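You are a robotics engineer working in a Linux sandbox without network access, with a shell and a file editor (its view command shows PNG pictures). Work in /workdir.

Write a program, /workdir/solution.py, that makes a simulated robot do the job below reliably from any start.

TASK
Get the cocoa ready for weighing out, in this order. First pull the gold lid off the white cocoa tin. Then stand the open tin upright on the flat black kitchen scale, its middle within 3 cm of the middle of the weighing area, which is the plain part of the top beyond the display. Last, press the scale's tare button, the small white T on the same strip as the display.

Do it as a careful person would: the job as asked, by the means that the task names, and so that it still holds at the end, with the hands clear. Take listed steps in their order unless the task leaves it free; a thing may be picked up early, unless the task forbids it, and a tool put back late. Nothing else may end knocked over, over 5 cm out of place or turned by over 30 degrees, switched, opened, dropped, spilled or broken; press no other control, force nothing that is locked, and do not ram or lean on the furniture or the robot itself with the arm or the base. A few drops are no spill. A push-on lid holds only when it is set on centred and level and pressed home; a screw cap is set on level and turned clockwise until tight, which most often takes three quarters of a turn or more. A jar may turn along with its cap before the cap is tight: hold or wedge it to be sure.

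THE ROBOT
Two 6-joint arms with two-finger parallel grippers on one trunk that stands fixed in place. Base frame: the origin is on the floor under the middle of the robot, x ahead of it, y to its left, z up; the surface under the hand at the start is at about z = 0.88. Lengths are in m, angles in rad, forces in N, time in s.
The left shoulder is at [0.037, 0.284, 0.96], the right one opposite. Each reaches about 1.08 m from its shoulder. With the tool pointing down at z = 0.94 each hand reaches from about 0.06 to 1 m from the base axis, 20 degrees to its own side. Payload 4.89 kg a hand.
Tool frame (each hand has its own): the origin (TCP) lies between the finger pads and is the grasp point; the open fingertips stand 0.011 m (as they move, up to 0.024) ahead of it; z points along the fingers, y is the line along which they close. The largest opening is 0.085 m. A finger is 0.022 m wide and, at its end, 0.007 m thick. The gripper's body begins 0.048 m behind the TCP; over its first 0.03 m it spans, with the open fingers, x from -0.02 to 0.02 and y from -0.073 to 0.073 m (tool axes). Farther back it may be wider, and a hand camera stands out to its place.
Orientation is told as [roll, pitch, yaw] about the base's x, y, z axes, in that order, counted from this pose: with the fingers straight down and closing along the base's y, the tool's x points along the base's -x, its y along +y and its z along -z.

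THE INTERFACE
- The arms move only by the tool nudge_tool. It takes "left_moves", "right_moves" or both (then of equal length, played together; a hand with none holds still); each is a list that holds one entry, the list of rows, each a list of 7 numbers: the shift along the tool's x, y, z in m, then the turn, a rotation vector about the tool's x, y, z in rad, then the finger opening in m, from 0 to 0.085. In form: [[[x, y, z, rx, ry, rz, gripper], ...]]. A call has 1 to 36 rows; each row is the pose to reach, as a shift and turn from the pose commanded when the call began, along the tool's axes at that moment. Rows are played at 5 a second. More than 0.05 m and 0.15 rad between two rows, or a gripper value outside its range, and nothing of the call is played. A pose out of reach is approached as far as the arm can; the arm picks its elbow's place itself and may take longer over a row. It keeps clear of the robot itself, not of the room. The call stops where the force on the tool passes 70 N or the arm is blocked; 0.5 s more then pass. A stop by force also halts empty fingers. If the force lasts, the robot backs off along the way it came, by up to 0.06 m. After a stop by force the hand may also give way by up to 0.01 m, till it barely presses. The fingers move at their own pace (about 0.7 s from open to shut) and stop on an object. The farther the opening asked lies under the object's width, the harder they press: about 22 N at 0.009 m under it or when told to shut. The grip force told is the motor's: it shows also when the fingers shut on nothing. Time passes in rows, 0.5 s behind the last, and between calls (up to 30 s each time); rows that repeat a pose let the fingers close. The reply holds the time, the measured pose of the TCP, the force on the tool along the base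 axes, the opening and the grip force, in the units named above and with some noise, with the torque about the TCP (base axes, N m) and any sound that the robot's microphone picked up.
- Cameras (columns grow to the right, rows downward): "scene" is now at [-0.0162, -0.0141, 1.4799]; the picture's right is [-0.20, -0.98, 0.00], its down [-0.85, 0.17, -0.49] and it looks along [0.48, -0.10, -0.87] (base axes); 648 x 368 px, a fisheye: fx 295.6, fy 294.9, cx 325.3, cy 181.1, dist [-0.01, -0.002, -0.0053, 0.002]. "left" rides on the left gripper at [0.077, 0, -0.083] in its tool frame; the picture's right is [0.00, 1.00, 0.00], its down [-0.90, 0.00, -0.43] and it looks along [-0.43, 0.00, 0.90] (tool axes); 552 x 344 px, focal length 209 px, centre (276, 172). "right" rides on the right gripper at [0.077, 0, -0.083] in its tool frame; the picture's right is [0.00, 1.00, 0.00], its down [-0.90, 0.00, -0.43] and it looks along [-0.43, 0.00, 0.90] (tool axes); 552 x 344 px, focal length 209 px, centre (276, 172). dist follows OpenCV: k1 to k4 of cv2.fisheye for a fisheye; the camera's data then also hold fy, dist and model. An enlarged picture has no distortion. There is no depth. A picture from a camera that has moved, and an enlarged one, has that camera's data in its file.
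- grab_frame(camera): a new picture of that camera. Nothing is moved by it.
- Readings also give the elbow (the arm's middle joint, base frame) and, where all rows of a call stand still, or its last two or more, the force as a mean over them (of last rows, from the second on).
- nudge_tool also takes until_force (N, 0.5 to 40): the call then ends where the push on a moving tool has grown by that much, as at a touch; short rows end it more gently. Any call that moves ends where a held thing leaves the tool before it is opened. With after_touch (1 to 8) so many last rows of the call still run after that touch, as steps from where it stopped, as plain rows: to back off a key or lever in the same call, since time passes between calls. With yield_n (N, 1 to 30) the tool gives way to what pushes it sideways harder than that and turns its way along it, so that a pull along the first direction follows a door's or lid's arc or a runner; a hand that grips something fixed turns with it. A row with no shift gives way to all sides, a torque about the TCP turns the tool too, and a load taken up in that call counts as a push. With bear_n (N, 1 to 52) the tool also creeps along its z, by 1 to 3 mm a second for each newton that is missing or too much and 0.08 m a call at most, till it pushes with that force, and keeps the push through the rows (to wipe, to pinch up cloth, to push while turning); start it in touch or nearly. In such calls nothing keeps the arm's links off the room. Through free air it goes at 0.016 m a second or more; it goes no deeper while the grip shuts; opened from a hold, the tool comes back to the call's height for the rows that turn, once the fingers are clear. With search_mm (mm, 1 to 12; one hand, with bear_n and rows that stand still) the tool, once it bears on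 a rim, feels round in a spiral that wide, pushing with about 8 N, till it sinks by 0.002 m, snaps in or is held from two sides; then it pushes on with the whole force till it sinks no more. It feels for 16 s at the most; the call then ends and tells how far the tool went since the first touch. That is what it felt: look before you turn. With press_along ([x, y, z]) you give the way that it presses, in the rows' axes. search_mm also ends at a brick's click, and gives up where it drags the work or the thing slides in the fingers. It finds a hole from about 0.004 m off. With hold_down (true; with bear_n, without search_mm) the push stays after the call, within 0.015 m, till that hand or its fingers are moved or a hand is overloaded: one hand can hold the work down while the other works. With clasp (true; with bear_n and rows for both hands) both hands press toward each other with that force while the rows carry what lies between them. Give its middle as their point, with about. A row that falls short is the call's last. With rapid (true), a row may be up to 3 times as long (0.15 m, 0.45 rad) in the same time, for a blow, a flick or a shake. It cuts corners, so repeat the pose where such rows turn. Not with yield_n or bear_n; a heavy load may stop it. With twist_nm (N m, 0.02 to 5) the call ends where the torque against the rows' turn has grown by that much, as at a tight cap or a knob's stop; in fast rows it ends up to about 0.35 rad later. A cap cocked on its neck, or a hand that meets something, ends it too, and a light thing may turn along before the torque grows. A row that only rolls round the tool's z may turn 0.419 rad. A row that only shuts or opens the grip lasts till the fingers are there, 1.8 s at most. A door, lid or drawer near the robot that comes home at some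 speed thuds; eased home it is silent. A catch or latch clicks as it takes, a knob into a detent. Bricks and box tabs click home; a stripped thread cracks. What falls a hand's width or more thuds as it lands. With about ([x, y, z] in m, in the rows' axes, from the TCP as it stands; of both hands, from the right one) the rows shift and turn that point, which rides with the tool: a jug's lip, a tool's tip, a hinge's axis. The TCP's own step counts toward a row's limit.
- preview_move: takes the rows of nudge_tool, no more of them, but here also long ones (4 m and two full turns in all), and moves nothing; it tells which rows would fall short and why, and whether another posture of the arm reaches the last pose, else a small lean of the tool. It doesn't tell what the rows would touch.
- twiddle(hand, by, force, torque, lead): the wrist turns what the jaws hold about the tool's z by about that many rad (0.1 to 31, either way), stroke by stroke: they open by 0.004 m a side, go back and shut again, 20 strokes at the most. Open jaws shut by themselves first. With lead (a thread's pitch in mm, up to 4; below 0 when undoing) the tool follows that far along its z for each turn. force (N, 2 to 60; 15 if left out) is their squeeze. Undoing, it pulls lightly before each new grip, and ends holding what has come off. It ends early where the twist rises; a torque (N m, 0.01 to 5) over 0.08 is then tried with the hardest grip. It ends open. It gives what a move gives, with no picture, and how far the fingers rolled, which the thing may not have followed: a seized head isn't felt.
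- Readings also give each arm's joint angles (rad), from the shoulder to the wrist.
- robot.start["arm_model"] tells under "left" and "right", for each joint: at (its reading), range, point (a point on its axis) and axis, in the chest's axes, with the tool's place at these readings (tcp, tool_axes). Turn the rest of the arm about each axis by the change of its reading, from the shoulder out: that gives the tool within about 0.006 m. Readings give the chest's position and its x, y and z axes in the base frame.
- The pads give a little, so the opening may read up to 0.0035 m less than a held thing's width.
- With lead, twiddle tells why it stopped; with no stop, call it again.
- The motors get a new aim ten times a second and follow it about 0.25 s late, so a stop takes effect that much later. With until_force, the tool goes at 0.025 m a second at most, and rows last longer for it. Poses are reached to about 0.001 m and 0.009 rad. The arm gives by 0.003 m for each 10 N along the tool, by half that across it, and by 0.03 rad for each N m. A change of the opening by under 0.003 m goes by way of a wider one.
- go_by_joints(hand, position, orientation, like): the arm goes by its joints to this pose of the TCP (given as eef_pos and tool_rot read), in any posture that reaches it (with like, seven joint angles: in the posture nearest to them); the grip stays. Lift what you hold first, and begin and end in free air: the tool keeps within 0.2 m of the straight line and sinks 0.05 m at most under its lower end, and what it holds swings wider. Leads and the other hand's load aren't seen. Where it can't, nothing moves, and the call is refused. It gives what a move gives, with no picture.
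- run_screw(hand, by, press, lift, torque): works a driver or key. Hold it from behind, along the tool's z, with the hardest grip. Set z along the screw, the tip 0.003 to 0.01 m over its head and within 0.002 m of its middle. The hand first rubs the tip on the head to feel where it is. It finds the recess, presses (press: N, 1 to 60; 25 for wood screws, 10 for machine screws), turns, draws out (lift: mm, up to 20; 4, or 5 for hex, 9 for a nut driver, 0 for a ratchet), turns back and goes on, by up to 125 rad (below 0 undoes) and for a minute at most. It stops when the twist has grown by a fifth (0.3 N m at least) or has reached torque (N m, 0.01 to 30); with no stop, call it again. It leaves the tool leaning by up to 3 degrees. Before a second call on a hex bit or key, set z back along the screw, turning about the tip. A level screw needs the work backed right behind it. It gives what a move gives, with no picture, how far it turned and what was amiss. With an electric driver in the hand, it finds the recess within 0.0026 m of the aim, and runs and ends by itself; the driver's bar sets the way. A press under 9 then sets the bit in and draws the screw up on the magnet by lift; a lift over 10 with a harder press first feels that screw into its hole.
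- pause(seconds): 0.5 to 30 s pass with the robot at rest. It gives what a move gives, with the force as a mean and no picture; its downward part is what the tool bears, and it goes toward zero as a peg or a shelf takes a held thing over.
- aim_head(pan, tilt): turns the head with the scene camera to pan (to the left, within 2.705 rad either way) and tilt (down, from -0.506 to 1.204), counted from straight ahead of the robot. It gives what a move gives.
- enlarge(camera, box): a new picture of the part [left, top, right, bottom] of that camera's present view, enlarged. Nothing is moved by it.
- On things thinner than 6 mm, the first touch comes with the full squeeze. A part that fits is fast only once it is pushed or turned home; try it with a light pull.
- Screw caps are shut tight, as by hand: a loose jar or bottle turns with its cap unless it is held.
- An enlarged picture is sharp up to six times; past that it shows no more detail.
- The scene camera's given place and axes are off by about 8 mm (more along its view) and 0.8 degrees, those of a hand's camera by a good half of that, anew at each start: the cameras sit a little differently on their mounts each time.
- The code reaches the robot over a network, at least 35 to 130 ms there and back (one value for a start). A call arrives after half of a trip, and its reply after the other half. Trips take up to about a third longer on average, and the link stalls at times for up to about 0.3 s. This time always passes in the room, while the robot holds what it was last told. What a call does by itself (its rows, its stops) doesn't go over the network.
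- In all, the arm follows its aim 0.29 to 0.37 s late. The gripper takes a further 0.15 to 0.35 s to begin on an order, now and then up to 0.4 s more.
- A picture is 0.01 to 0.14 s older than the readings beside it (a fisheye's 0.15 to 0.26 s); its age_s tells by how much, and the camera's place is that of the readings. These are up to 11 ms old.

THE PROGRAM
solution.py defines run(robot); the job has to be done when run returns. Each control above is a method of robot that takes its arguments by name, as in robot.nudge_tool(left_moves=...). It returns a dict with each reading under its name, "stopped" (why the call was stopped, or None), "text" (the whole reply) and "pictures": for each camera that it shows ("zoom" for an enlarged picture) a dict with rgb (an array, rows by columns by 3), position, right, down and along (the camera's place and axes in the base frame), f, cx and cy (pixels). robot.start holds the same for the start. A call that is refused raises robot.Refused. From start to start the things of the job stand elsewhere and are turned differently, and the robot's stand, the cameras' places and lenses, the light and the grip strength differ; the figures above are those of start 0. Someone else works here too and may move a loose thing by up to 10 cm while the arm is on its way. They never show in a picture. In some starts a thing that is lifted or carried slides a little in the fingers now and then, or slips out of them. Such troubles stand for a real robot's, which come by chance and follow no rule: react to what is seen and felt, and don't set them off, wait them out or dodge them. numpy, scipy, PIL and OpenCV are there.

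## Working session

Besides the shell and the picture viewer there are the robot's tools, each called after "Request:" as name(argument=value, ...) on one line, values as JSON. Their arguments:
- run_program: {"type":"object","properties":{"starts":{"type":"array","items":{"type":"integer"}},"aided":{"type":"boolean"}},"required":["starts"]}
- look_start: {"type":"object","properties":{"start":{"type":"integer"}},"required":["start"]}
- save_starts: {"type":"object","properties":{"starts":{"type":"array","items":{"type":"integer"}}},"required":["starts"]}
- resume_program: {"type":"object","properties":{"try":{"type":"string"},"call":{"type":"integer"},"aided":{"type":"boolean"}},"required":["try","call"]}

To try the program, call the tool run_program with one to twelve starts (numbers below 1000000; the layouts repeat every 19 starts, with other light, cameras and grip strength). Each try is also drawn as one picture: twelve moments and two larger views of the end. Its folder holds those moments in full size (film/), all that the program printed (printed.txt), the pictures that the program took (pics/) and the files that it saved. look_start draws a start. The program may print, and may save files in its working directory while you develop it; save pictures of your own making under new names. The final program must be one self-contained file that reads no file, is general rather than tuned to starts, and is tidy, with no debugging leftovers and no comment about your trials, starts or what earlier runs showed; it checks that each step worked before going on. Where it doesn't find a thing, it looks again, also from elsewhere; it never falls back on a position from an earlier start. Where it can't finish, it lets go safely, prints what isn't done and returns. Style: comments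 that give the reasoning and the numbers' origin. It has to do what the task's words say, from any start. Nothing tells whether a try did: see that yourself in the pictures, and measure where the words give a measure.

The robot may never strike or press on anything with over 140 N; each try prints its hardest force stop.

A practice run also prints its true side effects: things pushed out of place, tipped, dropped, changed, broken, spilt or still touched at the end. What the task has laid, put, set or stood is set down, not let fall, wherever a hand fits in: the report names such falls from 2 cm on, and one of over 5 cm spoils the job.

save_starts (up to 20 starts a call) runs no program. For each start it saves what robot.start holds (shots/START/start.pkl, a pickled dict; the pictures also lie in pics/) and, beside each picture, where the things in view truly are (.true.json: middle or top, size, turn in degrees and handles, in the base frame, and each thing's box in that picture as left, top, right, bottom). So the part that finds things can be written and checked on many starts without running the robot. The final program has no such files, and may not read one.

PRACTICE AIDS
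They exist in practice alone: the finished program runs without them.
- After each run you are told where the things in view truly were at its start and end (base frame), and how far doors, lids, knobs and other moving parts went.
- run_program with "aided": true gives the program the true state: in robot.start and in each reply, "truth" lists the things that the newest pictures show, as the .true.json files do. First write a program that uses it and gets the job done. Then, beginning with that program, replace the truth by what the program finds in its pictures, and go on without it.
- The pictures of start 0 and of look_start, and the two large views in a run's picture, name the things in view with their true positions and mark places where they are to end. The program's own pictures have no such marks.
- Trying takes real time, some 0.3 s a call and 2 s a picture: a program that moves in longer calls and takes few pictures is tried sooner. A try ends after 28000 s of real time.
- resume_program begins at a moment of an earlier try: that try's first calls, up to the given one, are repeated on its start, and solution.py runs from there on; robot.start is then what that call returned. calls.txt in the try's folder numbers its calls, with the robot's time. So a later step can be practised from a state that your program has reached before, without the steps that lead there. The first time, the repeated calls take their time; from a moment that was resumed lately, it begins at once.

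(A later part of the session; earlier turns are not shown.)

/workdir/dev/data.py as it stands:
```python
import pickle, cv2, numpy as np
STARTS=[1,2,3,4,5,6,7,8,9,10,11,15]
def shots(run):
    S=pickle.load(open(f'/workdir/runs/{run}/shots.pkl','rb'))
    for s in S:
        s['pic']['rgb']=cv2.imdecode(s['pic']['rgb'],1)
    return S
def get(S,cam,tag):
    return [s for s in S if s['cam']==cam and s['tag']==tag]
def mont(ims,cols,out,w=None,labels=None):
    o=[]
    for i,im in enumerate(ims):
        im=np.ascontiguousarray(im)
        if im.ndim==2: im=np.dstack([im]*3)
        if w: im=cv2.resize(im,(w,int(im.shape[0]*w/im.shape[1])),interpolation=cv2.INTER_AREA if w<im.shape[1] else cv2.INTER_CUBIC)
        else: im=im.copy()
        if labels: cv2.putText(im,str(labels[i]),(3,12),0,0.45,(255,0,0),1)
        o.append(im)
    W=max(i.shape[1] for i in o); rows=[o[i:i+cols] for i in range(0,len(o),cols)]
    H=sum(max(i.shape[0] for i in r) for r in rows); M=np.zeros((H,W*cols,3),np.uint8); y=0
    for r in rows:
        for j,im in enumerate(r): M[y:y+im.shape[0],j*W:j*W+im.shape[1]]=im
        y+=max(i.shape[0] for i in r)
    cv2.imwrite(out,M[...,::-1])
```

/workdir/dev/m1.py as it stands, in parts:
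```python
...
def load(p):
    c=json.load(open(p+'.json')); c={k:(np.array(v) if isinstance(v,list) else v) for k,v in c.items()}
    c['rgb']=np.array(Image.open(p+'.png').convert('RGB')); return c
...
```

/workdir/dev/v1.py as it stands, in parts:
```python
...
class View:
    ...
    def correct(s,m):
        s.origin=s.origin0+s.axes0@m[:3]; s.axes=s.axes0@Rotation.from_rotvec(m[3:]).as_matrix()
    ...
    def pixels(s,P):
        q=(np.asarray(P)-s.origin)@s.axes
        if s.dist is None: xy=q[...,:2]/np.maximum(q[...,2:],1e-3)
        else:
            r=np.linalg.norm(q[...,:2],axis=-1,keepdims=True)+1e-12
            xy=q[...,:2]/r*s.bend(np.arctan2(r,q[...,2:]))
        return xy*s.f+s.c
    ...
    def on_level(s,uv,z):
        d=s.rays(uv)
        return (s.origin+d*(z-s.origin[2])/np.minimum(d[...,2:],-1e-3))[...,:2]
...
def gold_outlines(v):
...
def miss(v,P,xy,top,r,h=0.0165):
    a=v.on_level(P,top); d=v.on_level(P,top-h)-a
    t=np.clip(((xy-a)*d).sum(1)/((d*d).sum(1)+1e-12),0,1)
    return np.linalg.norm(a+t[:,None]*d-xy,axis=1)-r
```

View /tmp/a.png

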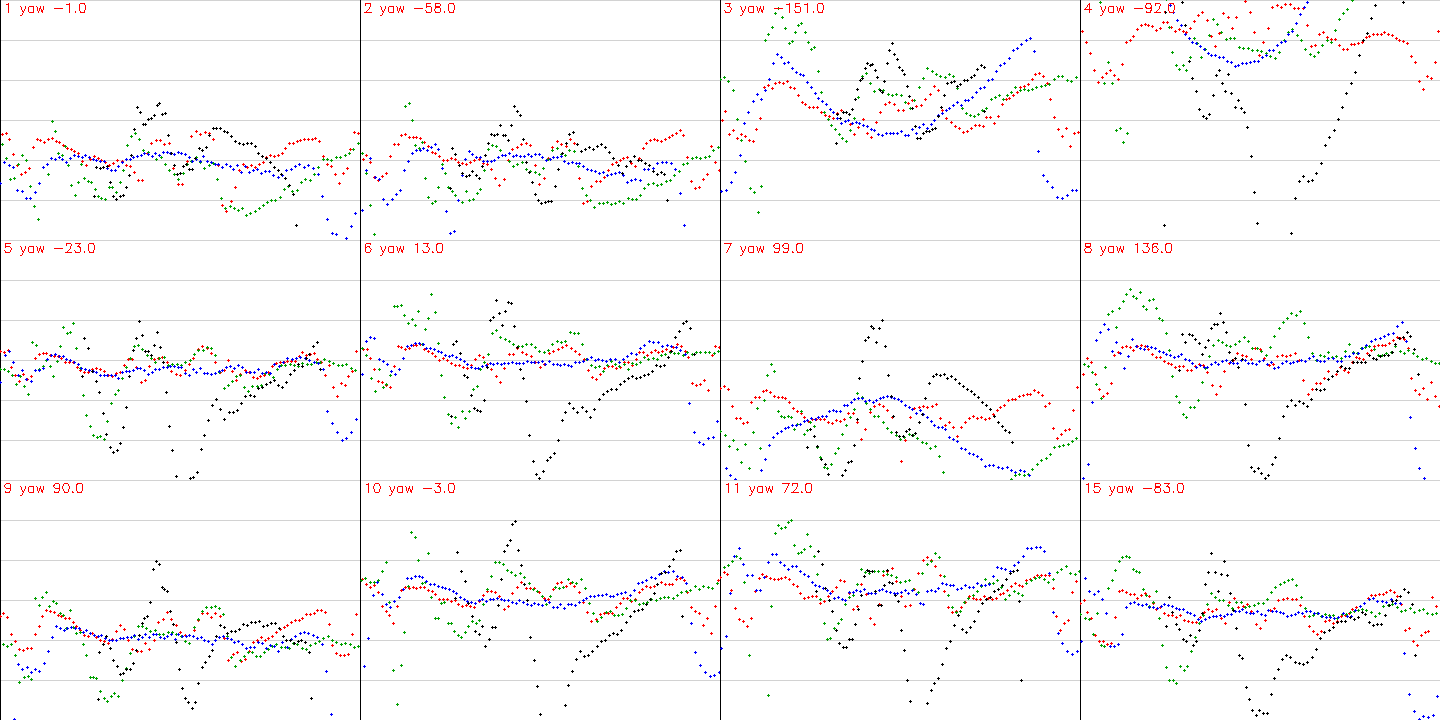

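```bash
cd /workdir/dev && python -c "
from data import *
for k in STARTS:
    S=shots(f'008_start{k}'); s=get(S,'right','cal')[2]; p=s['pic']; t=s['truth']
    R=s['right'][1]
    print(k,p['f'],p['cx'],p['cy'],p.get('dist'),t['lid']['size'],t['lid']['foot_top_z'],t['cocoa tin']['size'],np.round(R.T@(p['position']-s['right'][0]),4),np.round(R.T@p['along'],3),S[0]['pic']['f'])
"
python - <<'EOF'
import json,glob
for k in range(19):
    T=json.load(open(f'/workdir/shots/{k}/pics/000_scene.true.json'))
    T=T if isinstance(T,list) else T.get('things',T)
    d={t['name']:t for t in T}
    print(k,d.get('cocoa tin',{}).get('size'),d.get('lid',{}).get('size'),d.get('lid',{}).get('foot_top_z'),d.get('kitchen scale',{}).get('size'),end=' | ')
EOF
```

```text
1 208.7 276.0 172.0 None [0.086, 0.086, 0.018] [0.991, 1.009] [0.078, 0.078, 0.126] [ 0.0759 -0.0006 -0.0831] [-0.427 -0.002  0.904] 295.6
2 208.7 276.0 172.0 None [0.086, 0.086, 0.018] [0.991, 1.009] [0.078, 0.078, 0.126] [ 0.0782 -0.0001 -0.0829] [-0.43  -0.     0.903] 295.6
3 208.7 276.0 172.0 None [0.086, 0.086, 0.018] [0.991, 1.009] [0.078, 0.078, 0.126] [ 0.0783  0.0001 -0.0832] [-0.43  -0.     0.903] 295.6
4 208.7 276.0 172.0 None [0.086, 0.086, 0.018] [0.991, 1.009] [0.078, 0.078, 0.126] [ 0.0757 -0.0006 -0.0831] [-0.429  0.001  0.903] 295.6
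5 208.7 276.0 172.0 None [0.086, 0.086, 0.018] [0.991, 1.009] [0.078, 0.078, 0.126] [ 0.0778  0.0007 -0.0828] [-0.43  -0.     0.903] 295.6
6 208.7 276.0 172.0 None [0.086, 0.086, 0.018] [0.991, 1.009] [0.078, 0.078, 0.126] [ 0.0765  0.0012 -0.0828] [-0.431 -0.001  0.902] 295.6
7 208.7 276.0 172.0 None [0.086, 0.086, 0.018] [0.991, 1.009] [0.078, 0.078, 0.126] [ 0.0761 -0.0002 -0.0829] [-0.431  0.001  0.902] 295.6
8 208.7 276.0 172.0 None [0.086, 0.086, 0.018] [0.991, 1.009] [0.078, 0.078, 0.126] [ 0.0758  0.0003 -0.0831] [-0.43  -0.001  0.903] 295.6
9 208.7 276.0 172.0 None [0.086, 0.086, 0.018] [0.991, 1.009] [0.078, 0.078, 0.126] [ 0.0781  0.0006 -0.0829] [-0.43  -0.     0.903] 295.6
10 208.7 276.0 172.0 None [0.086, 0.086, 0.018] [0.991, 1.009] [0.078, 0.078, 0.126] [ 0.0768 -0.0007 -0.0829] [-0.431  0.     0.902] 295.6
11 208.7 276.0 172.0 None [0.086, 0.086, 0.018] [0.991, 1.009] [0.078, 0.078, 0.126] [ 0.0776  0.0005 -0.0829] [-0.429 -0.     0.903] 295.6
15 208.7 276.0 172.0 None [0.086, 0.086, 0.018] [0.991, 1.009] [0.078, 0.078, 0.126] [ 0.0776  0.0013 -0.0828] [-0.43   0.     0.903] 295.6
0 [0.078, 0.078, 0.126] [0.086, 0.086, 0.018] [0.991, 1.009] [0.17, 0.22, 0.018] | 1 [0.078, 0.078, 0.126] [0.086, 0.086, 0.018] [0.991, 1.009] None | 2 [0.078, 0.078, 0.126] [0.086, 0.086, 0.018] [0.991, 1.009] [0.17, 0.22, 0.018] | 3 [0.078, 0.078, 0.126] [0.086, 0.086, 0.018] [0.991, 1.009] None | 4 [0.078, 0.078, 0.126] [0.086, 0.086, 0.018] [0.991, 1.009] [0.17, 0.22, 0.018] | 5 [0.078, 0.078, 0.126] [0.086, 0.086, 0.018] [0.991, 1.009] None | 6 [0.078, 0.078, 0.126] [0.086, 0.086, 0.018] [0.991, 1.009] [0.17, 0.22, 0.018] | 7 [0.078, 0.078, 0.126] [0.086, 0.086, 0.018] [0.991, 1.009] None | 8 [0.078, 0.078, 0.126] [0.086, 0.086, 0.018] [0.991, 1.009] None | 9 [0.078, 0.078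, 0.126] [0.086, 0.086, 0.018] [0.991, 1.009] [0.17, 0.22, 0.018] | 10 [0.078, 0.078, 0.126] [0.086, 0.086, 0.018] [0.991, 1.009] [0.17, 0.22, 0.018] | 11 [0.078, 0.078, 0.126] [0.086, 0.086, 0.018] [0.991, 1.009] [0.17, 0.22, 0.018] | 12 [0.078, 0.078, 0.126] [0.086, 0.086, 0.018] [0.991, 1.009] [0.17, 0.22, 0.018] | 13 [0.078, 0.078, 0.126] [0.086, 0.086, 0.018] [0.991, 1.009] [0.17, 0.22, 0.018] | 14 [0.078, 0.078, 0.126] [0.086, 0.086, 0.018] [0.991, 1.009] [0.17, 0.22, 0.018] | 15 [0.078, 0.078, 0.126] [0.086, 0.086, 0.018] [0.991, 1.009] [0.17, 0.22, 0.018] | 16 [0.078, 0.078, 0.126] [0.086, 0.086, 0.018] [0.991, 1.009] None | 17 [0.078, 0.078, 0.126] [0.086, 0.086, 0.018] [0.991, 1.009] [0.17, 0.22, 0.018] | 18 [0.078, 0.078, 0.126] [0.086, 0.086, 0.018] [0.991, 1.009] None | 
```

```bash
cd /workdir/dev && cat > t3.py <<'EOF'
from data import *; from v1 import *
import v1,sys
def outl(v,xy,thr):
    P=min(gold_outlines(v),key=lambda P:np.linalg.norm(v.on_level(P,1.0).mean(0)-xy))
    if thr is None: return P
    sm=cv2.GaussianBlur(v.rgb,(0,0),0.6); sat=1-sm[...,2]/(sm[...,:2].mean(2)+0.05)
    n=P-P.mean(0); n/=np.linalg.norm(n,axis=1,keepdims=True)
    k=np.arange(4,-3.01,-0.1); Q=P[:,None]+k[:,None]*n[:,None]
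    prof=map_coordinates(sat,[Q[...,1],Q[...,0]],order=1,mode='nearest')>thr
    ok=prof.any(1)&~prof[:,0]
    return (P+n*k[prof.argmax(1)][:,None])[ok]
D={k:shots(f'008_start{k}') for k in STARTS}
for thr,fs in((0.3,1e-5),(0.3,0.02),(0.22,0.02)):
  print('thr',thr,'fs',fs)
  for k,S in D.items():
    ss=get(S,'right','cal'); tr=np.array(ss[0]['truth']['lid']['centre'][:2])
    vs=[View(s['pic']) for s in ss]; Ps=[outl(v,tr,thr) for v in vs]
    def res(x):
        for v in vs: v.correct(x[5:11]); v.f=np.ones(2)*208.7*(1+x[11])
        return np.concatenate([miss(v,P,x[:2],x[2],x[3],x[4])/0.001 for v,P in zip(vs,Ps)]+[x[5:8]/0.004,x[8:11]/0.008,[(x[2]-1.008)/0.0001,(x[3]-0.04)/0.003,(x[4]-0.016)/0.003,x[11]/fs]])
    x=least_squares(res,np.r_[tr+0.005,1.008,0.04,0.016,np.zeros(7)],loss='soft_l1',x_scale=0.001).x
    r=res(x)[:-10]
    s=get(S,'right','pre')[0]; v=View(s['pic'],x[5:11]); v.f=v.f*(1+x[11]); P=outl(v,tr,thr)
    y=least_squares(lambda q:miss(v,P,q,x[2],x[3],x[4])/0.001,tr,loss='soft_l1',x_scale=.001)
    print(k,np.round((x[:2]-tr)*1000,1),np.round(x[3:5],4),np.round(x[5:]*1000).astype(int),'rms %.2f'%r.std(),np.round((y.x-tr)*1000,1),'%.2f'%y.fun.std())
EOF
python t3.py
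```

```text
thr 0.3 fs 1e-05
1 [0.6 0.9] [0.0405 0.0164] [ 0  5 -3  5  3 -3  0] rms 0.37 [0.5 1. ] 0.66
2 [ 1.1 -0.6] [0.0404 0.0152] [ 0  3 -4  4  4  5  0] rms 0.49 [ 0.8 -0.4] 0.73
3 [ 1.5 -0.2] [0.0403 0.0157] [-6 -1  3  7  0  1  0] rms 0.89 [ 2.1 -0.5] 0.38
4 [-0.7  1.1] [0.0409 0.0152] [-1  2 14 -1  4  5  0] rms 0.39 [-1.6  0.4] 0.55
5 [ 0.4 -0.7] [0.0407 0.0161] [ 2  3 -1  4  6 -5  0] rms 0.36 [-0.1 -0.8] 0.50
6 [-1.1 -0.4] [0.0407 0.016 ] [-3  3  1  6  2  0  0] rms 0.46 [-1.4 -0.3] 1.02
7 [-0.8  0.8] [0.0406 0.0151] [-1  5 -8  3  4  2  0] rms 0.45 [-0.8  0.3] 0.75
8 [-0.7  0.5] [0.0406 0.0161] [ 2 -2 -1  4 -1  3  0] rms 0.68 [-0.8  0.3] 0.42
9 [ 1.  -0.7] [0.0406 0.0151] [ 1  2 -5  1  2  3  0] rms 0.47 [ 1.2 -0.8] 0.49
10 [0.4 1.3] [0.0408 0.0166] [-1  5  1 12  3  8  0] rms 0.46 [-0.6  1.3] 0.97
11 [ 0.6 -0.4] [0.0405 0.0153] [-2 -4  1  9  6 -1  0] rms 0.50 [ 0.5 -0.5] 0.89
15 [-0.3 -1.1] [0.0407 0.0153] [ 1  1 -2  5  1  6  0] rms 0.48 [-0.6 -1.1] 0.53
thr 0.3 fs 0.02
1 [1.1 0.7] [0.0405 0.0164] [ 0  4 -7  2 -1  0 20] rms 0.32 [0.7 1.5] 0.62
2 [ 1.6 -0.8] [0.0404 0.0153] [ 0  2 -8  1  1 10 23] rms 0.43 [1.  0.2] 0.66
3 [ 2.3 -0.5] [0.0402 0.0157] [-6 -2 -3  3 -5  9 34] rms 0.78 [2.3 0.5] 0.40
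4 [-0.4  0.9] [0.0409 0.0152] [ 0  2 12 -3  1  8 14] rms 0.37 [-1.5  0.8] 0.51
5 [ 0.9 -0.9] [0.0407 0.0162] [ 2  2 -5  1  1 -1 20] rms 0.30 [ 0.2 -0.2] 0.48
6 [-0.7 -0.6] [0.0407 0.0161] [-3  3 -3  3 -1  4 17] rms 0.42 [-1.1  0.1] 1.02
7 [-0.3  0.5] [0.0406 0.0151] [ -1   4 -12   0   0   7  21] rms 0.39 [-0.6  0.9] 0.70
8 [-0.7  0.5] [0.0406 0.0161] [ 2 -2 -2  4 -1  3  2] rms 0.68 [-0.7  0.4] 0.42
9 [ 1.1 -0.7] [0.0406 0.0151] [ 1  2 -6  0  1  4  5] rms 0.46 [ 1.3 -0.7] 0.48
10 [0.9 1.1] [0.0408 0.0169] [ 0  4 -3  7 -1 13 18] rms 0.42 [-0.4  1.9] 0.94
11 [ 1.1 -0.7] [0.0404 0.0154] [-1 -5 -4  6  1  4 22] rms 0.44 [0.7 0.1] 0.82
15 [-0.1 -1.2] [0.0407 0.0154] [ 1  1 -4  4  0  8  9] rms 0.47 [-0.5 -0.9] 0.53
thr 0.22 fs 0.02
1 [1.1 0.7] [0.0411 0.0163] [ 0  5 -9  2  0  1 28] rms 0.27 [0.7 1.6] 0.69
2 [ 1.7 -0.8] [0.041 0.015] [  0   2 -11   1   2  10  35] rms 0.40 [1.1 0.3] 0.74
3 [ 2.4 -0.5] [0.0408 0.0149] [-6 -2 -5  3 -3 10 44] rms 0.82 [2.3 0.5] 0.45
4 [-0.2  0.9] [0.0414 0.0152] [ 0  1 10 -5  1  9 22] rms 0.32 [-1.5  1. ] 0.59
5 [ 0.9 -1. ] [0.0412 0.0162] [ 2  2 -6  1  2 -1 27] rms 0.20 [ 0.3 -0.1] 0.49
6 [-0.6 -0.6] [0.0412 0.0158] [-3  3 -4  3 -1  4 23] rms 0.38 [-1.1  0.1] 0.48
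7 [-0.2  0.5] [0.0411 0.0149] [ -1   4 -14   0   1   7  28] rms 0.36 [-0.5  1. ] 0.86
8 [-0.6  0.5] [0.0412 0.0157] [ 2 -2 -3  4  0  3  9] rms 0.58 [-0.7  0.3] 0.46
9 [ 1.2 -0.7] [0.0411 0.0146] [ 1  2 -7  0  2  4 12] rms 0.22 [ 1.3 -0.7] 0.54
10 [0.9 1.1] [0.0413 0.0166] [ 0  4 -4  7  0 13 23] rms 0.34 [-0.4  1.9] 0.77
11 [ 1.2 -0.7] [0.041 0.015] [-1 -5 -6  6  2  5 33] rms 0.41 [0.9 0.2] 1.00
15 [ 0.  -1.2] [0.0413 0.0151] [ 0  1 -6  2  1  8 18] rms 0.31 [-0.5 -0.8] 0.52
```

```bash
cd /workdir/dev && cat >> v1.py <<'EOF'
def plan(v,xs,ys,z,yaw=0.0,origin=(0,0),img=None):
    X,Y=np.meshgrid(xs,ys,indexing='ij'); c,s=np.cos(yaw),np.sin(yaw)
    P=np.dstack([origin[0]+c*X-s*Y,origin[1]+s*X+c*Y,np.full_like(X,z)])
    uv=v.pixels(P).astype(np.float32)
    return cv2.remap(v.rgb if img is None else img,uv[...,0],uv[...,1],cv2.INTER_LINEAR,borderValue=(-1,-1,-1))
def outl(v,xy,thr=0.27):
    P=min(gold_outlines(v),key=lambda P:np.linalg.norm(v.on_level(P,1.0).mean(0)-xy))
    sm=cv2.GaussianBlur(v.rgb,(0,0),0.6); sat=1-sm[...,2]/(sm[...,:2].mean(2)+0.05)
    n=P-P.mean(0); n/=np.linalg.norm(n,axis=1,keepdims=True)
    k=np.arange(4,-3.01,-0.1); Q=P[:,None]+k[:,None]*n[:,None]
    prof=map_coordinates(sat,[Q[...,1],Q[...,0]],order=1,mode='nearest')>thr
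    ok=prof.any(1)&~prof[:,0]
    return (P+n*k[prof.argmax(1)][:,None])[ok]
def calib(ss):
    tr=np.array(ss[0]['truth']['lid']['centre'][:2])
    vs=[View(s['pic']) for s in ss]; Ps=[outl(v,tr) for v in vs]
    def res(x):
        for v in vs: v.correct(x[2:])
        return np.concatenate([miss(v,P,x[:2],1.008,0.0408,0.0158)/0.001 for v,P in zip(vs,Ps)]+[x[2:]/[.003,.003,.007,.006,.006,.006]])
    return least_squares(res,np.r_[tr+0.005,np.zeros(6)],loss='soft_l1',x_scale=0.001).x[2:]
def u8(a): return np.clip(a*130,0,255).astype(np.uint8)
EOF
cat > t4.py <<'EOF'
from data import *; from v1 import *
import pickle
ims=[];lab=[];M={}
for k in STARTS:
    S=shots(f'008_start{k}'); M[k]=m=calib(get(S,'right','cal'))
    if k not in (1,3,4,11): continue
    pan=S[0]['truth']['kitchen scale pan']['top']
    for cam,tag in(('scene','first'),('right','cal'),('right','scale'),('right','carry'),('right','over'),('right','placed'),('right','over button'),('right','pressed')):
        s=get(S,cam,tag)[0]; v=View(s['pic'],m if cam=='right' else None)
        ims.append(u8(plan(v,np.arange(0.13,-0.17,-0.001),np.arange(0.12,-0.12,-0.001),0.898,0,pan[:2]))); lab.append(f'{k} {tag}')
pickle.dump(M,open('mounts.pkl','wb'))
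mont(ims,8,'/tmp/a.png',None,lab)
EOF
python t4.py
```

```text
(no output)
```

View /tmp/a.png

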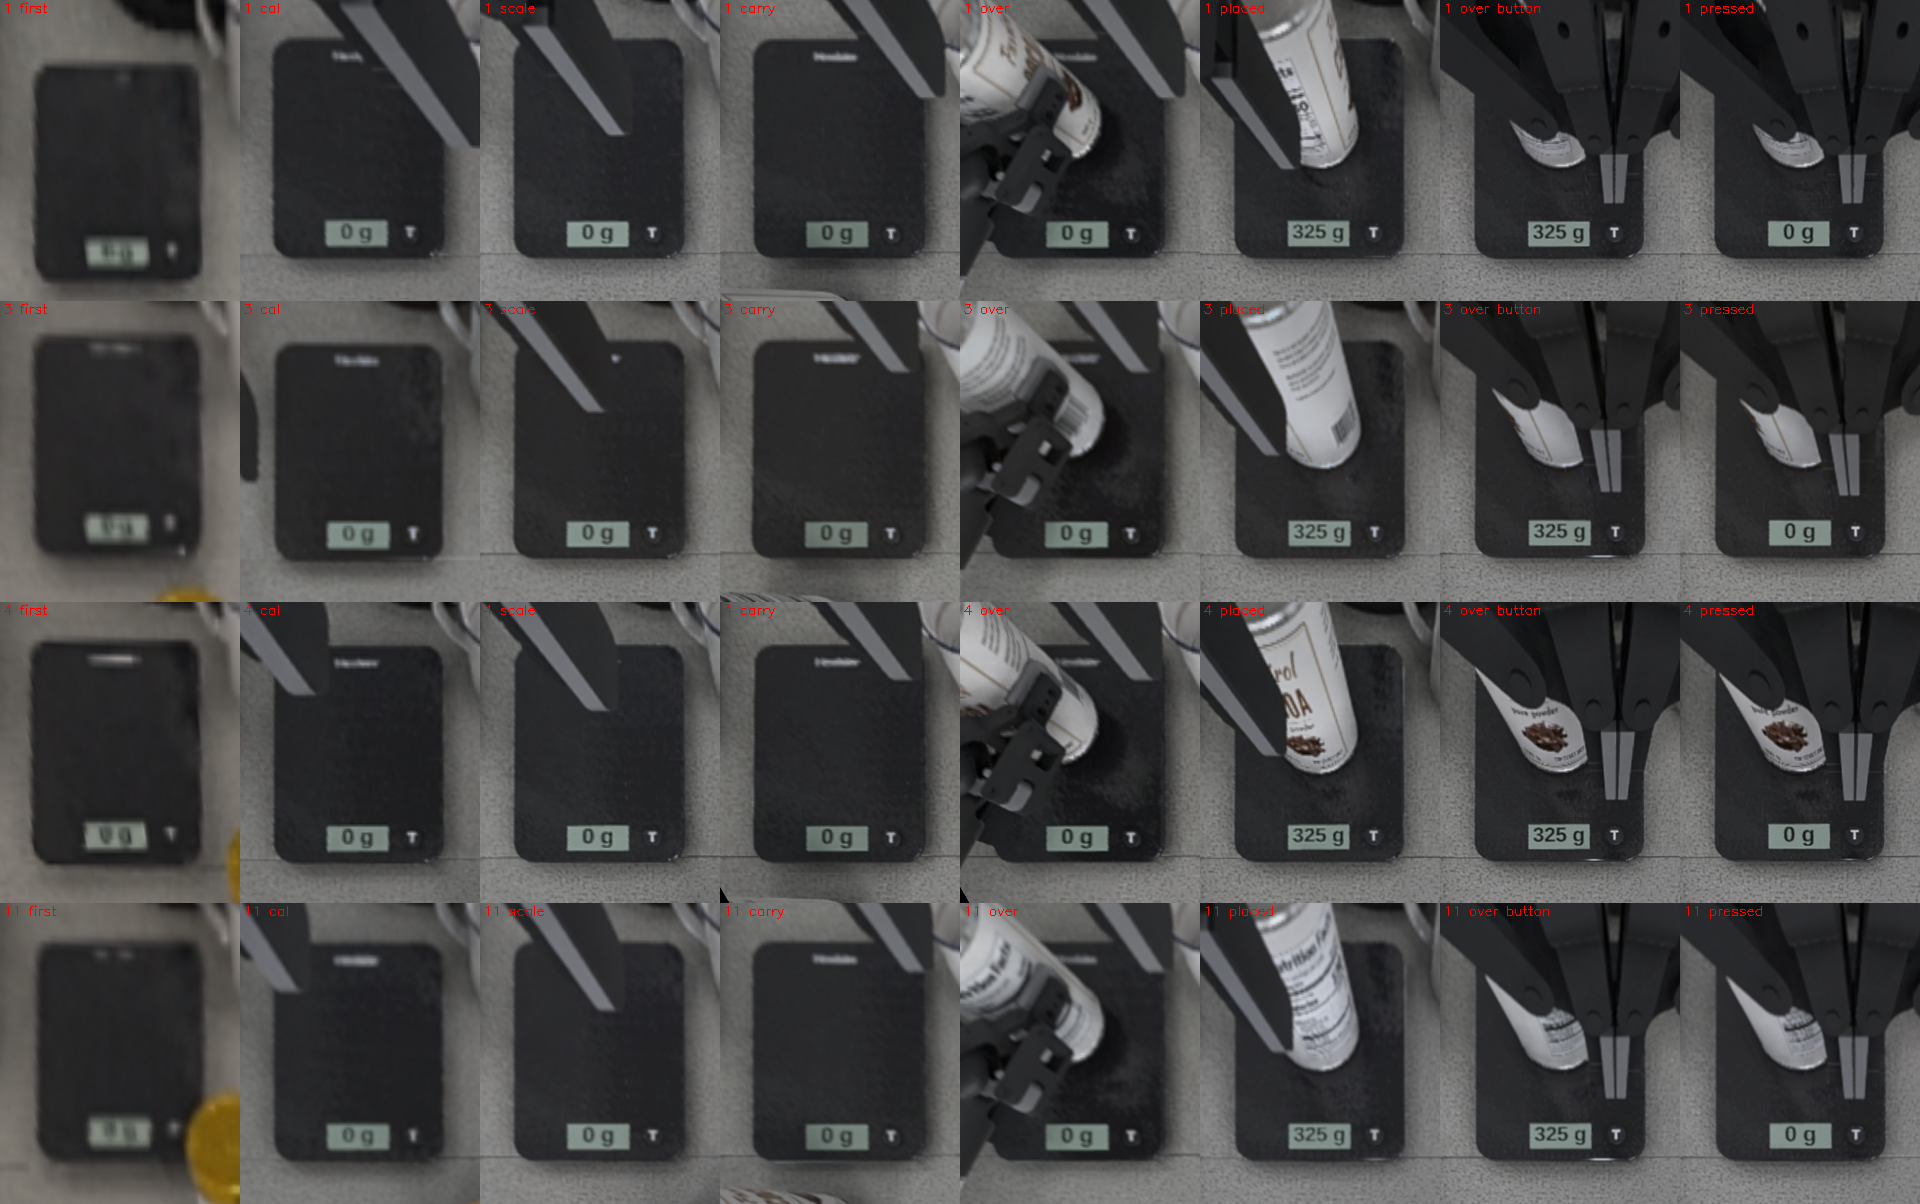

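```bash
cd /workdir/dev && cat >> v1.py <<'EOF'
SCALE_TOP=0.898
def sample(v,P,img=None):
    uv=v.pixels(P)
    return map_coordinates(v.gray if img is None else img,[uv[...,1],uv[...,0]],order=1,cval=np.nan)
def grid(o,a,xs,ys,z):
    X,Y=np.meshgrid(xs,ys,indexing='ij')
    return np.dstack([o[0]+a[0]*X-a[1]*Y,o[1]+a[1]*X+a[0]*Y,np.full_like(X,z)])
def find_scale(v):
    step=0.002; xs=np.arange(0.25,1.05,step); ys=np.arange(-0.6,0.6,step)
    top=np.nan_to_num(sample(v,grid((0,0),(1,0),xs,ys,SCALE_TOP)),nan=1.0)
    best=None
    for level in (0.62,0.5,0.75):
      for c in cv2.findContours((top>level).astype(np.uint8),cv2.RETR_LIST,cv2.CHAIN_APPROX_SIMPLE)[0]:
        (j,i),(w,h),ang=cv2.minAreaRect(c)
        if not(0.05<max(w,h)*step<0.075 and 0.017<min(w,h)*step<0.034): continue
        mid=np.array([xs[0]+i*step,ys[0]+j*step]); ang=np.radians(ang+(90 if w>h else 0))
        for ahead in (np.array([np.sin(ang),np.cos(ang)])*s for s in(1,-1)):
            lit=np.nanmedian(sample(v,grid(mid,ahead,np.arange(-.01,.011,.002),np.arange(-.028,.029,.002),SCALE_TOP)))
            plate=np.nanmedian(sample(v,grid(mid,ahead,np.arange(.02,.055,.004),np.arange(-.07,.071,.004),SCALE_TOP)))
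            G=grid(mid,ahead,np.arange(-.012,.0121,.0005),np.arange(-.067,-.043,.0005),SCALE_TOP+0.003)
            key=sample(v,G); back=np.median(key); peak=key.max()-back
            if not(lit>2*plate and lit>2*back): continue
            w_=np.maximum(key-back-0.5*peak,0); T=(G[...,:2]*w_[...,None]).sum((0,1))/w_.sum()
            side=mid-T; side/=np.linalg.norm(side); a=np.array([side[1],-side[0]])
            ink=sample(v,grid(mid,a,np.arange(-.007,.0071,.0005),np.arange(-.0275,.0276,.0005),SCALE_TOP))
            col=ink.min(0)/np.percentile(ink,90); idx=np.flatnonzero(col<0.5*(1+col.min()))
            r=dict(mid=mid,T=T,pan=mid+0.104*a,peak=peak/lit,lit=lit,plate=plate,span=(idx[-1]-idx[0])*0.0005,size=(max(w,h)*step,min(w,h)*step),level=level)
            if best is None or r['peak']>best['peak']: best=r
      if best: break
    return best
def tin_score(v,XY,foot,blur=1.0,R=0.039,H=0.126):
    g=cv2.GaussianBlur(np.log(v.gray+0.15),(0,0),blur)
    gx=cv2.Sobel(g,cv2.CV_32F,1,0)/8; gy=cv2.Sobel(g,cv2.CV_32F,0,1)/8
    XY=np.asarray(XY,float); to=v.origin[:2]-XY; d=np.linalg.norm(to,axis=1,keepdims=True); face=np.arctan2(to[:,1:],to[:,:1]); half=np.arccos(np.minimum(R/d,1))
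    def pts(a,z): return np.stack([XY[:,:1]+R*np.cos(a),XY[:,1:]+R*np.sin(a),z+0*a],-1)
    parts=[pts(face+np.linspace(0,2*np.pi,41),foot+H),pts(face+half*np.linspace(-1,1,17),foot)]+[pts(face+s*half+np.zeros(13),np.linspace(foot,foot+H,13)) for s in(1,-1)]
    out=[]
    for P in parts:
        uv=v.pixels(P); t=np.diff(uv,axis=1); t/=np.linalg.norm(t,axis=-1,keepdims=True)+1e-9; m=(uv[:,1:]+uv[:,:-1])/2
        a,b=(map_coordinates(q,[m[...,1],m[...,0]],order=1) for q in(gx,gy))
        across=np.abs(a*t[...,1]-b*t[...,0]); along=np.abs(a*t[...,0]+b*t[...,1])
        out.append(np.clip((across-2*along)/(0.03/blur),0,1))
    return np.hstack(out).mean(1)
def find_tin(v,near,foot,reach=0.12):
    k=np.arange(-reach,reach+1e-6,0.003); XY=np.asarray(near)+np.stack(np.meshgrid(k,k),-1).reshape(-1,2)
    s=tin_score(v,XY,foot,1.5); b=XY[s.argmax()]; second=s[np.linalg.norm(XY-b,axis=1)>0.015].max()
    k=np.arange(-0.004,0.0041,0.0005); XY=b+np.stack(np.meshgrid(k,k),-1).reshape(-1,2)
    s2=tin_score(v,XY,foot,1.0)
    return XY[s2.argmax()],s.max(),second
EOF
cat > t5.py <<'EOF'
from data import *; from v1 import *
import pickle,time,collections,warnings
warnings.simplefilter('ignore')
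M=pickle.load(open('mounts.pkl','rb')); R=collections.defaultdict(list); Tn=collections.defaultdict(list); ims=[];lab=[]
for k in STARTS:
    S=shots(f'008_start{k}'); m=M[k]; t=S[0]['truth']
    pan=np.array(t['kitchen scale pan']['top'][:2]); btn=pan-[.104,.055]
    for cam,tag in(('scene','first'),('right','cal'),('right','scale'),('right','carry'),('right','over'),('right','placed far'),('right','placed'),('right','over button'),('right','pressed')):
        ss=get(S,cam,tag)
        if not ss: continue
        v=View(ss[0]['pic'],m if cam=='right' else None); r=find_scale(v)
        if r is None: print('none',k,tag); continue
        R[tag].append([np.linalg.norm(r['pan']-pan),np.linalg.norm(r['T']-btn),r['peak'],r['lit'],r['plate'],r['span'],*r['size'],r['level']])
    for cam,tag,foot in(('right','lid down',.88),('right','placed far',.898),('right','placed',.898),('left','placed',.898)):
        ss=get(S,cam,tag)
        if not ss: continue
        v=View(ss[0]['pic'],m if cam=='right' else None); tr=np.array(ss[0]['truth']['cocoa tin']['centre'][:2])
        p,s,s2=find_tin(v,tr+[.02,.013],foot); Tn[cam+tag].append('%.0f/%.2f/%.2f'%(np.linalg.norm(p-tr)*1000,s,s2))
    if k in(1,3,8,15):
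        for cam,tag in(('scene','first'),('right','cal')):
            v=View(get(S,cam,tag)[0]['pic'],m if cam=='right' else None)
            ims.append(u8(plan(v,np.arange(0.85,0.25,-0.002),np.arange(0.4,-0.55,-0.002),0.88))); lab.append(k)
np.set_printoptions(precision=3,suppress=True,linewidth=150)
for t,a in R.items(): print(t,len(a),np.min(a,0),np.max(a,0))
for t,a in Tn.items(): print(t,*a)
mont(ims,4,'/tmp/a.png',None,lab)
EOF
time python t5.py
```

```text
first 12 [0.007 0.004 0.445 0.827 0.264 0.03  0.058 0.022 0.62 ] [0.036 0.037 1.056 0.922 0.291 0.044 0.062 0.028 0.62 ]
cal 12 [0.002 0.    0.828 0.956 0.247 0.029 0.06  0.024 0.62 ] [0.008 0.005 1.491 1.041 0.311 0.03  0.062 0.026 0.62 ]
scale 10 [0.003 0.001 0.987 1.047 0.288 0.029 0.06  0.022 0.62 ] [0.006 0.003 1.581 1.112 0.323 0.03  0.062 0.026 0.62 ]
carry 10 [0.002 0.001 1.162 0.817 0.306 0.029 0.06  0.022 0.62 ] [0.007 0.004 1.832 0.861 0.327 0.03  0.062 0.024 0.62 ]
over 10 [0.002 0.001 1.163 0.915 0.231 0.029 0.06  0.022 0.62 ] [0.008 0.004 1.774 0.971 0.256 0.03  0.062 0.024 0.62 ]
placed far 10 [0.002 0.001 1.031 0.982 0.326 0.049 0.06  0.022 0.62 ] [0.008 0.004 1.512 1.063 0.348 0.05  0.062 0.024 0.62 ]
placed 10 [0.001 0.001 1.03  0.979 0.295 0.049 0.06  0.022 0.62 ] [0.005 0.003 1.452 1.064 0.326 0.05  0.06  0.024 0.62 ]
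over button 10 [0.001 0.001 1.131 0.963 0.295 0.049 0.06  0.022 0.62 ] [0.005 0.003 1.501 1.046 0.329 0.05  0.062 0.024 0.62 ]
pressed 10 [0.002 0.002 1.114 0.968 0.301 0.029 0.06  0.022 0.62 ] [0.005 0.004 1.474 1.056 0.332 0.029 0.062 0.024 0.62 ]
rightlid down 2/0.45/0.41 35/0.50/0.47 2/0.44/0.42 5/0.68/0.46 5/0.54/0.45 3/0.45/0.44 2/0.49/0.45 3/0.43/0.40 3/0.61/0.44 3/0.57/0.44
rightplaced far 5/0.88/0.45 7/0.90/0.47 6/0.90/0.44 4/0.91/0.43 3/0.85/0.47 4/0.87/0.43 7/0.91/0.44 6/0.89/0.47 7/0.92/0.42 2/0.90/0.44
rightplaced 6/0.53/0.48 4/0.59/0.51 100/0.52/0.46 4/0.56/0.43 3/0.58/0.47 3/0.54/0.51 3/0.55/0.51 4/0.54/0.44 4/0.59/0.49 3/0.57/0.44
leftplaced 4/0.72/0.59 7/0.47/0.37 6/0.46/0.38 4/0.50/0.42 4/0.58/0.42 9/0.74/0.38 21/0.57/0.51 3/0.53/0.47 6/0.73/0.52 6/0.74/0.44
real	0m11.955s
user	0m11.355s
sys	0m0.668s
```

View /tmp/a.png

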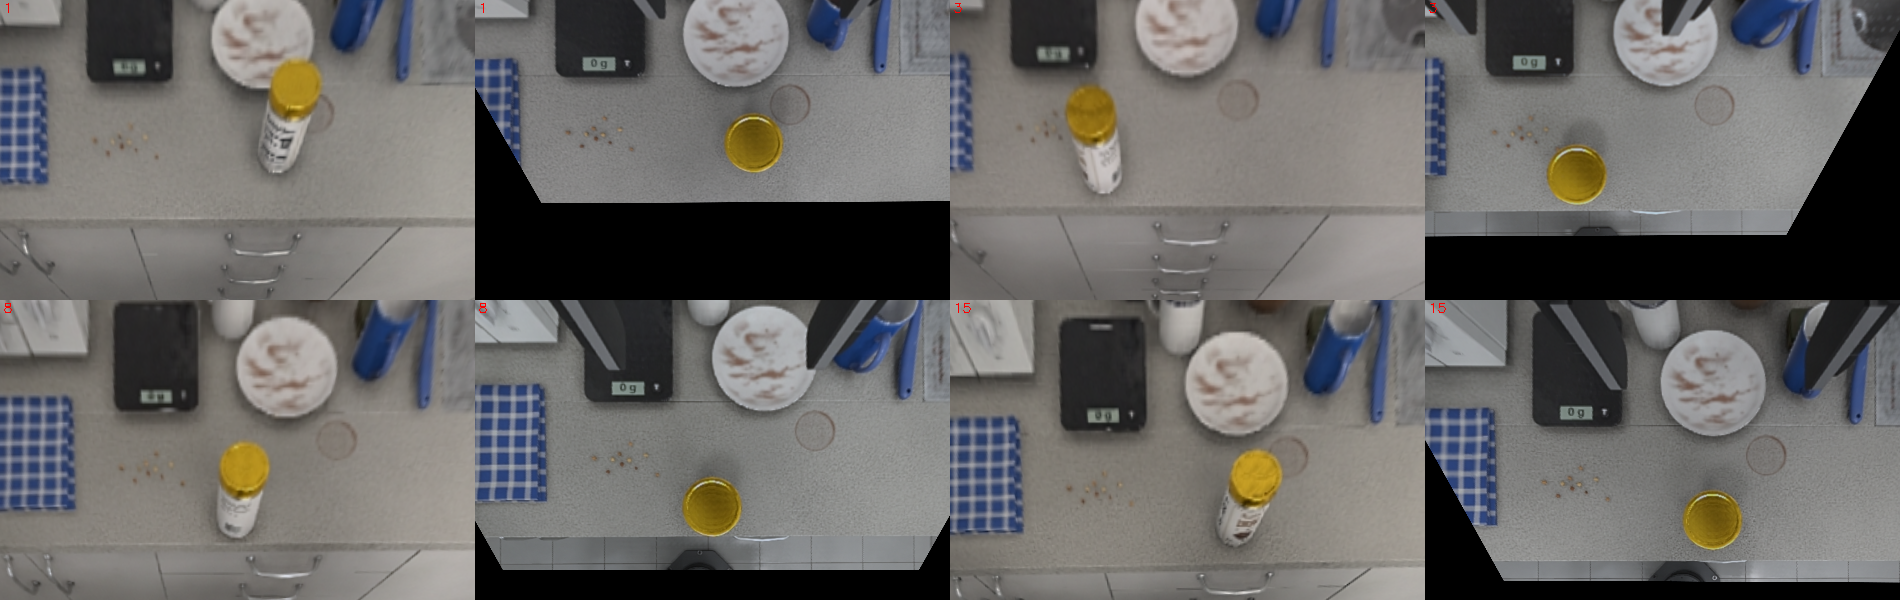

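```bash
cd /workdir && ls runs/008_start1 && head -c 700 runs/008_start1/calls.txt && echo && grep -v LOOK runs/008_start1/log.txt | cut -c1-230 | tail -34
```

```text
calls.txt
film
film.png
log.txt
pics
printed.txt
shots.pkl
solution.py
1 1.2 s aim_head
2 3.0 s nudge_tool
3 5.5 s nudge_tool
4 5.6 s grab_frame
5 9.6 s go_by_joints
6 9.7 s grab_frame
7 11.9 s nudge_tool
8 12.0 s grab_frame
9 15.4 s nudge_tool
10 15.6 s grab_frame
11 19.0 s nudge_tool
12 19.1 s grab_frame
13 20.9 s nudge_tool
14 21.0 s grab_frame
15 24.6 s nudge_tool
16 24.8 s grab_frame
17 26.8 s nudge_tool
18 26.9 s grab_frame
19 27.0 s grab_frame
20 31.4 s nudge_tool
21 31.5 s grab_frame
22 33.8 s nudge_tool
23 33.9 s grab_frame
24 35.7 s nudge_tool
25 37.9 s nudge_tool
26 39.5 s nudge_tool
27 41.7 s nudge_tool
28 41.8 s grab_frame
29 45.2 s nudge_tool
30 45.4 s grab_frame
31 48.0 s nudge_tool
32 48.1 s grab_frame
33 50.5 s nudge_tool
34 52.5 s nudge_tool
3
  r t 19.0 [0.5053, -0.1266, 1.0899] F [0.8, -0.1, -0.3] gap 0.0852 gf 0.1 
  r t 20.9 [0.5934, -0.1782, 1.1298] F [0.4, 0.9, -0.4] gap 0.0852 gf 0.1 
  l t 24.6 [0.4635, -0.1034, 1.0716] F [-0.2, 0.5, -0.2] gap 0.0852 gf 0.1 
  l t 26.8 [0.4894, -0.1168, 0.9384] F [0.1, 0.5, 0.6] gap 0.0852 gf 0.1 
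  l t 31.4 [0.5598, -0.1582, 0.9398] F [0.4, -0.2, -0.3] gap 0.0852 gf 0.1 
  l t 33.8 [0.5597, -0.1581, 0.9399] F [0.7, -0.1, -0.1] gap 0.0764 gf 25.5 
  r t 35.7 [0.5915, -0.1755, 1.0299] F [0.1, -0.3, -0.3] gap 0.0852 gf 0.0 
  r t 37.9 [0.5904, -0.1756, 1.0051] F [-0.4, -0.3, 0.3] gap 0.0852 gf 0.0 
  r t 39.5 [0.5761, -0.1673, 1.0053] F [0.7, -0.2, -0.4] gap 0.0852 gf 0.1 
  r t 41.7 [0.5761, -0.1674, 1.0058] F [0.2, 0.6, 0.3] gap 0.0825 gf 25.4 
  r t 45.2 [0.576, -0.1657, 1.0361] F [-0.7, -0.6, 0.1] gap 0.0825 gf 26.0 ['heard: pop']
  r t 48.0 [0.5635, -0.3361, 1.0359] F [-0.5, 0.6, 0.5] gap 0.0825 gf 25.7 
  r t 50.5 [0.5653, -0.3369, 0.9097] F [0.8, 0.5, -0.4] gap 0.0825 gf 24.6 
  r t 52.5 [0.565, -0.3383, 0.8946] F [-0.6, 0.9, 1.0] gap 0.0825 gf 25.4 ["stopped in row 7 (right hand): the force on the tool changed by as much as was asked; the commanded pose now lies on the row's line, as far along as the t
  r t 54.1 [0.565, -0.3383, 0.8947] F [-0.6, 1.3, 0.1] gap 0.085 gf 0.0 
  r t 55.5 [0.5824, -0.3488, 0.899] F [-0.2, 0.6, -0.4] gap 0.085 gf 0.1 
  r t 57.6 [0.5835, -0.3475, 1.0992] F [-0.5, 0.8, 0.1] gap 0.085 gf 0.0 
  r t 63.3 [0.6962, -0.0248, 1.0995] F [-0.4, -0.6, -1.5] gap 0.085 gf 0.1 
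  r t 65.4 [0.7184, -0.1061, 1.1206] F [0.1, -1.1, -0.3] gap 0.085 gf 0.0 
  l t 67.6 [0.5595, -0.1593, 0.9752] F [0.0, 0.6, -3.5] gap 0.0764 gf 26.2 
  l t 72.3 [0.6181, 0.1357, 0.9753] F [0.5, 0.6, -2.7] gap 0.0764 gf 25.9 
  l t 76.0 [0.8175, 0.1369, 0.9752] F [-0.1, -0.1, -2.9] gap 0.0764 gf 25.8 
  l t 78.8 [0.8185, 0.1337, 0.9579] F [0.3, 0.1, -0.6] gap 0.0764 gf 25.8 ["stopped in row 9 (left hand): the force on the tool changed by as much as was asked; the commanded pose now lies on the row's line, as far along as the to
  l t 80.4 [0.8184, 0.1347, 0.9582] F [-0.1, 0.2, 0.4] gap 0.085 gf 0.1 
  l t 83.0 [0.7236, 0.1675, 0.9582] F [-0.4, 0.5, -0.1] gap 0.085 gf 0.1 
  l t 85.3 [0.6121, 0.3117, 1.039] F [-1.0, 0.1, -0.4] gap 0.085 gf 0.0 
   OFF [0.0012 0.0031 0.0008]
  r t 87.6 [0.6944, 0.0497, 1.049] F [0.8, -0.2, -0.8] gap 0.085 gf 0.1 
  r t 89.5 [0.7147, 0.0811, 0.9904] F [-0.2, -0.3, 0.2] gap 0.0001 gf 19.8 
  r t 91.2 [0.7137, 0.0787, 0.9352] F [0.3, 0.3, 0.1] gap 0.0001 gf 19.2 
  r t 93.4 [0.7132, 0.0791, 0.9227] F [0.1, 0.3, 2.7] gap 0.0001 gf 15.8 ['heard: click', "stopped in row 8 (right hand): the force on the tool changed by as much as was asked; the commanded pose now lies on the row's line, as far
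  r t 95.0 [0.7149, 0.082, 0.9895] F [0.6, -0.8, -0.8] gap 0.0001 gf 19.9 
  r t 97.3 [0.612, -0.0242, 1.0997] F [0.5, 0.1, -0.2] gap 0.0001 gf 19.5 
   OFF [-0.002  -0.0042 -0.0003]
```

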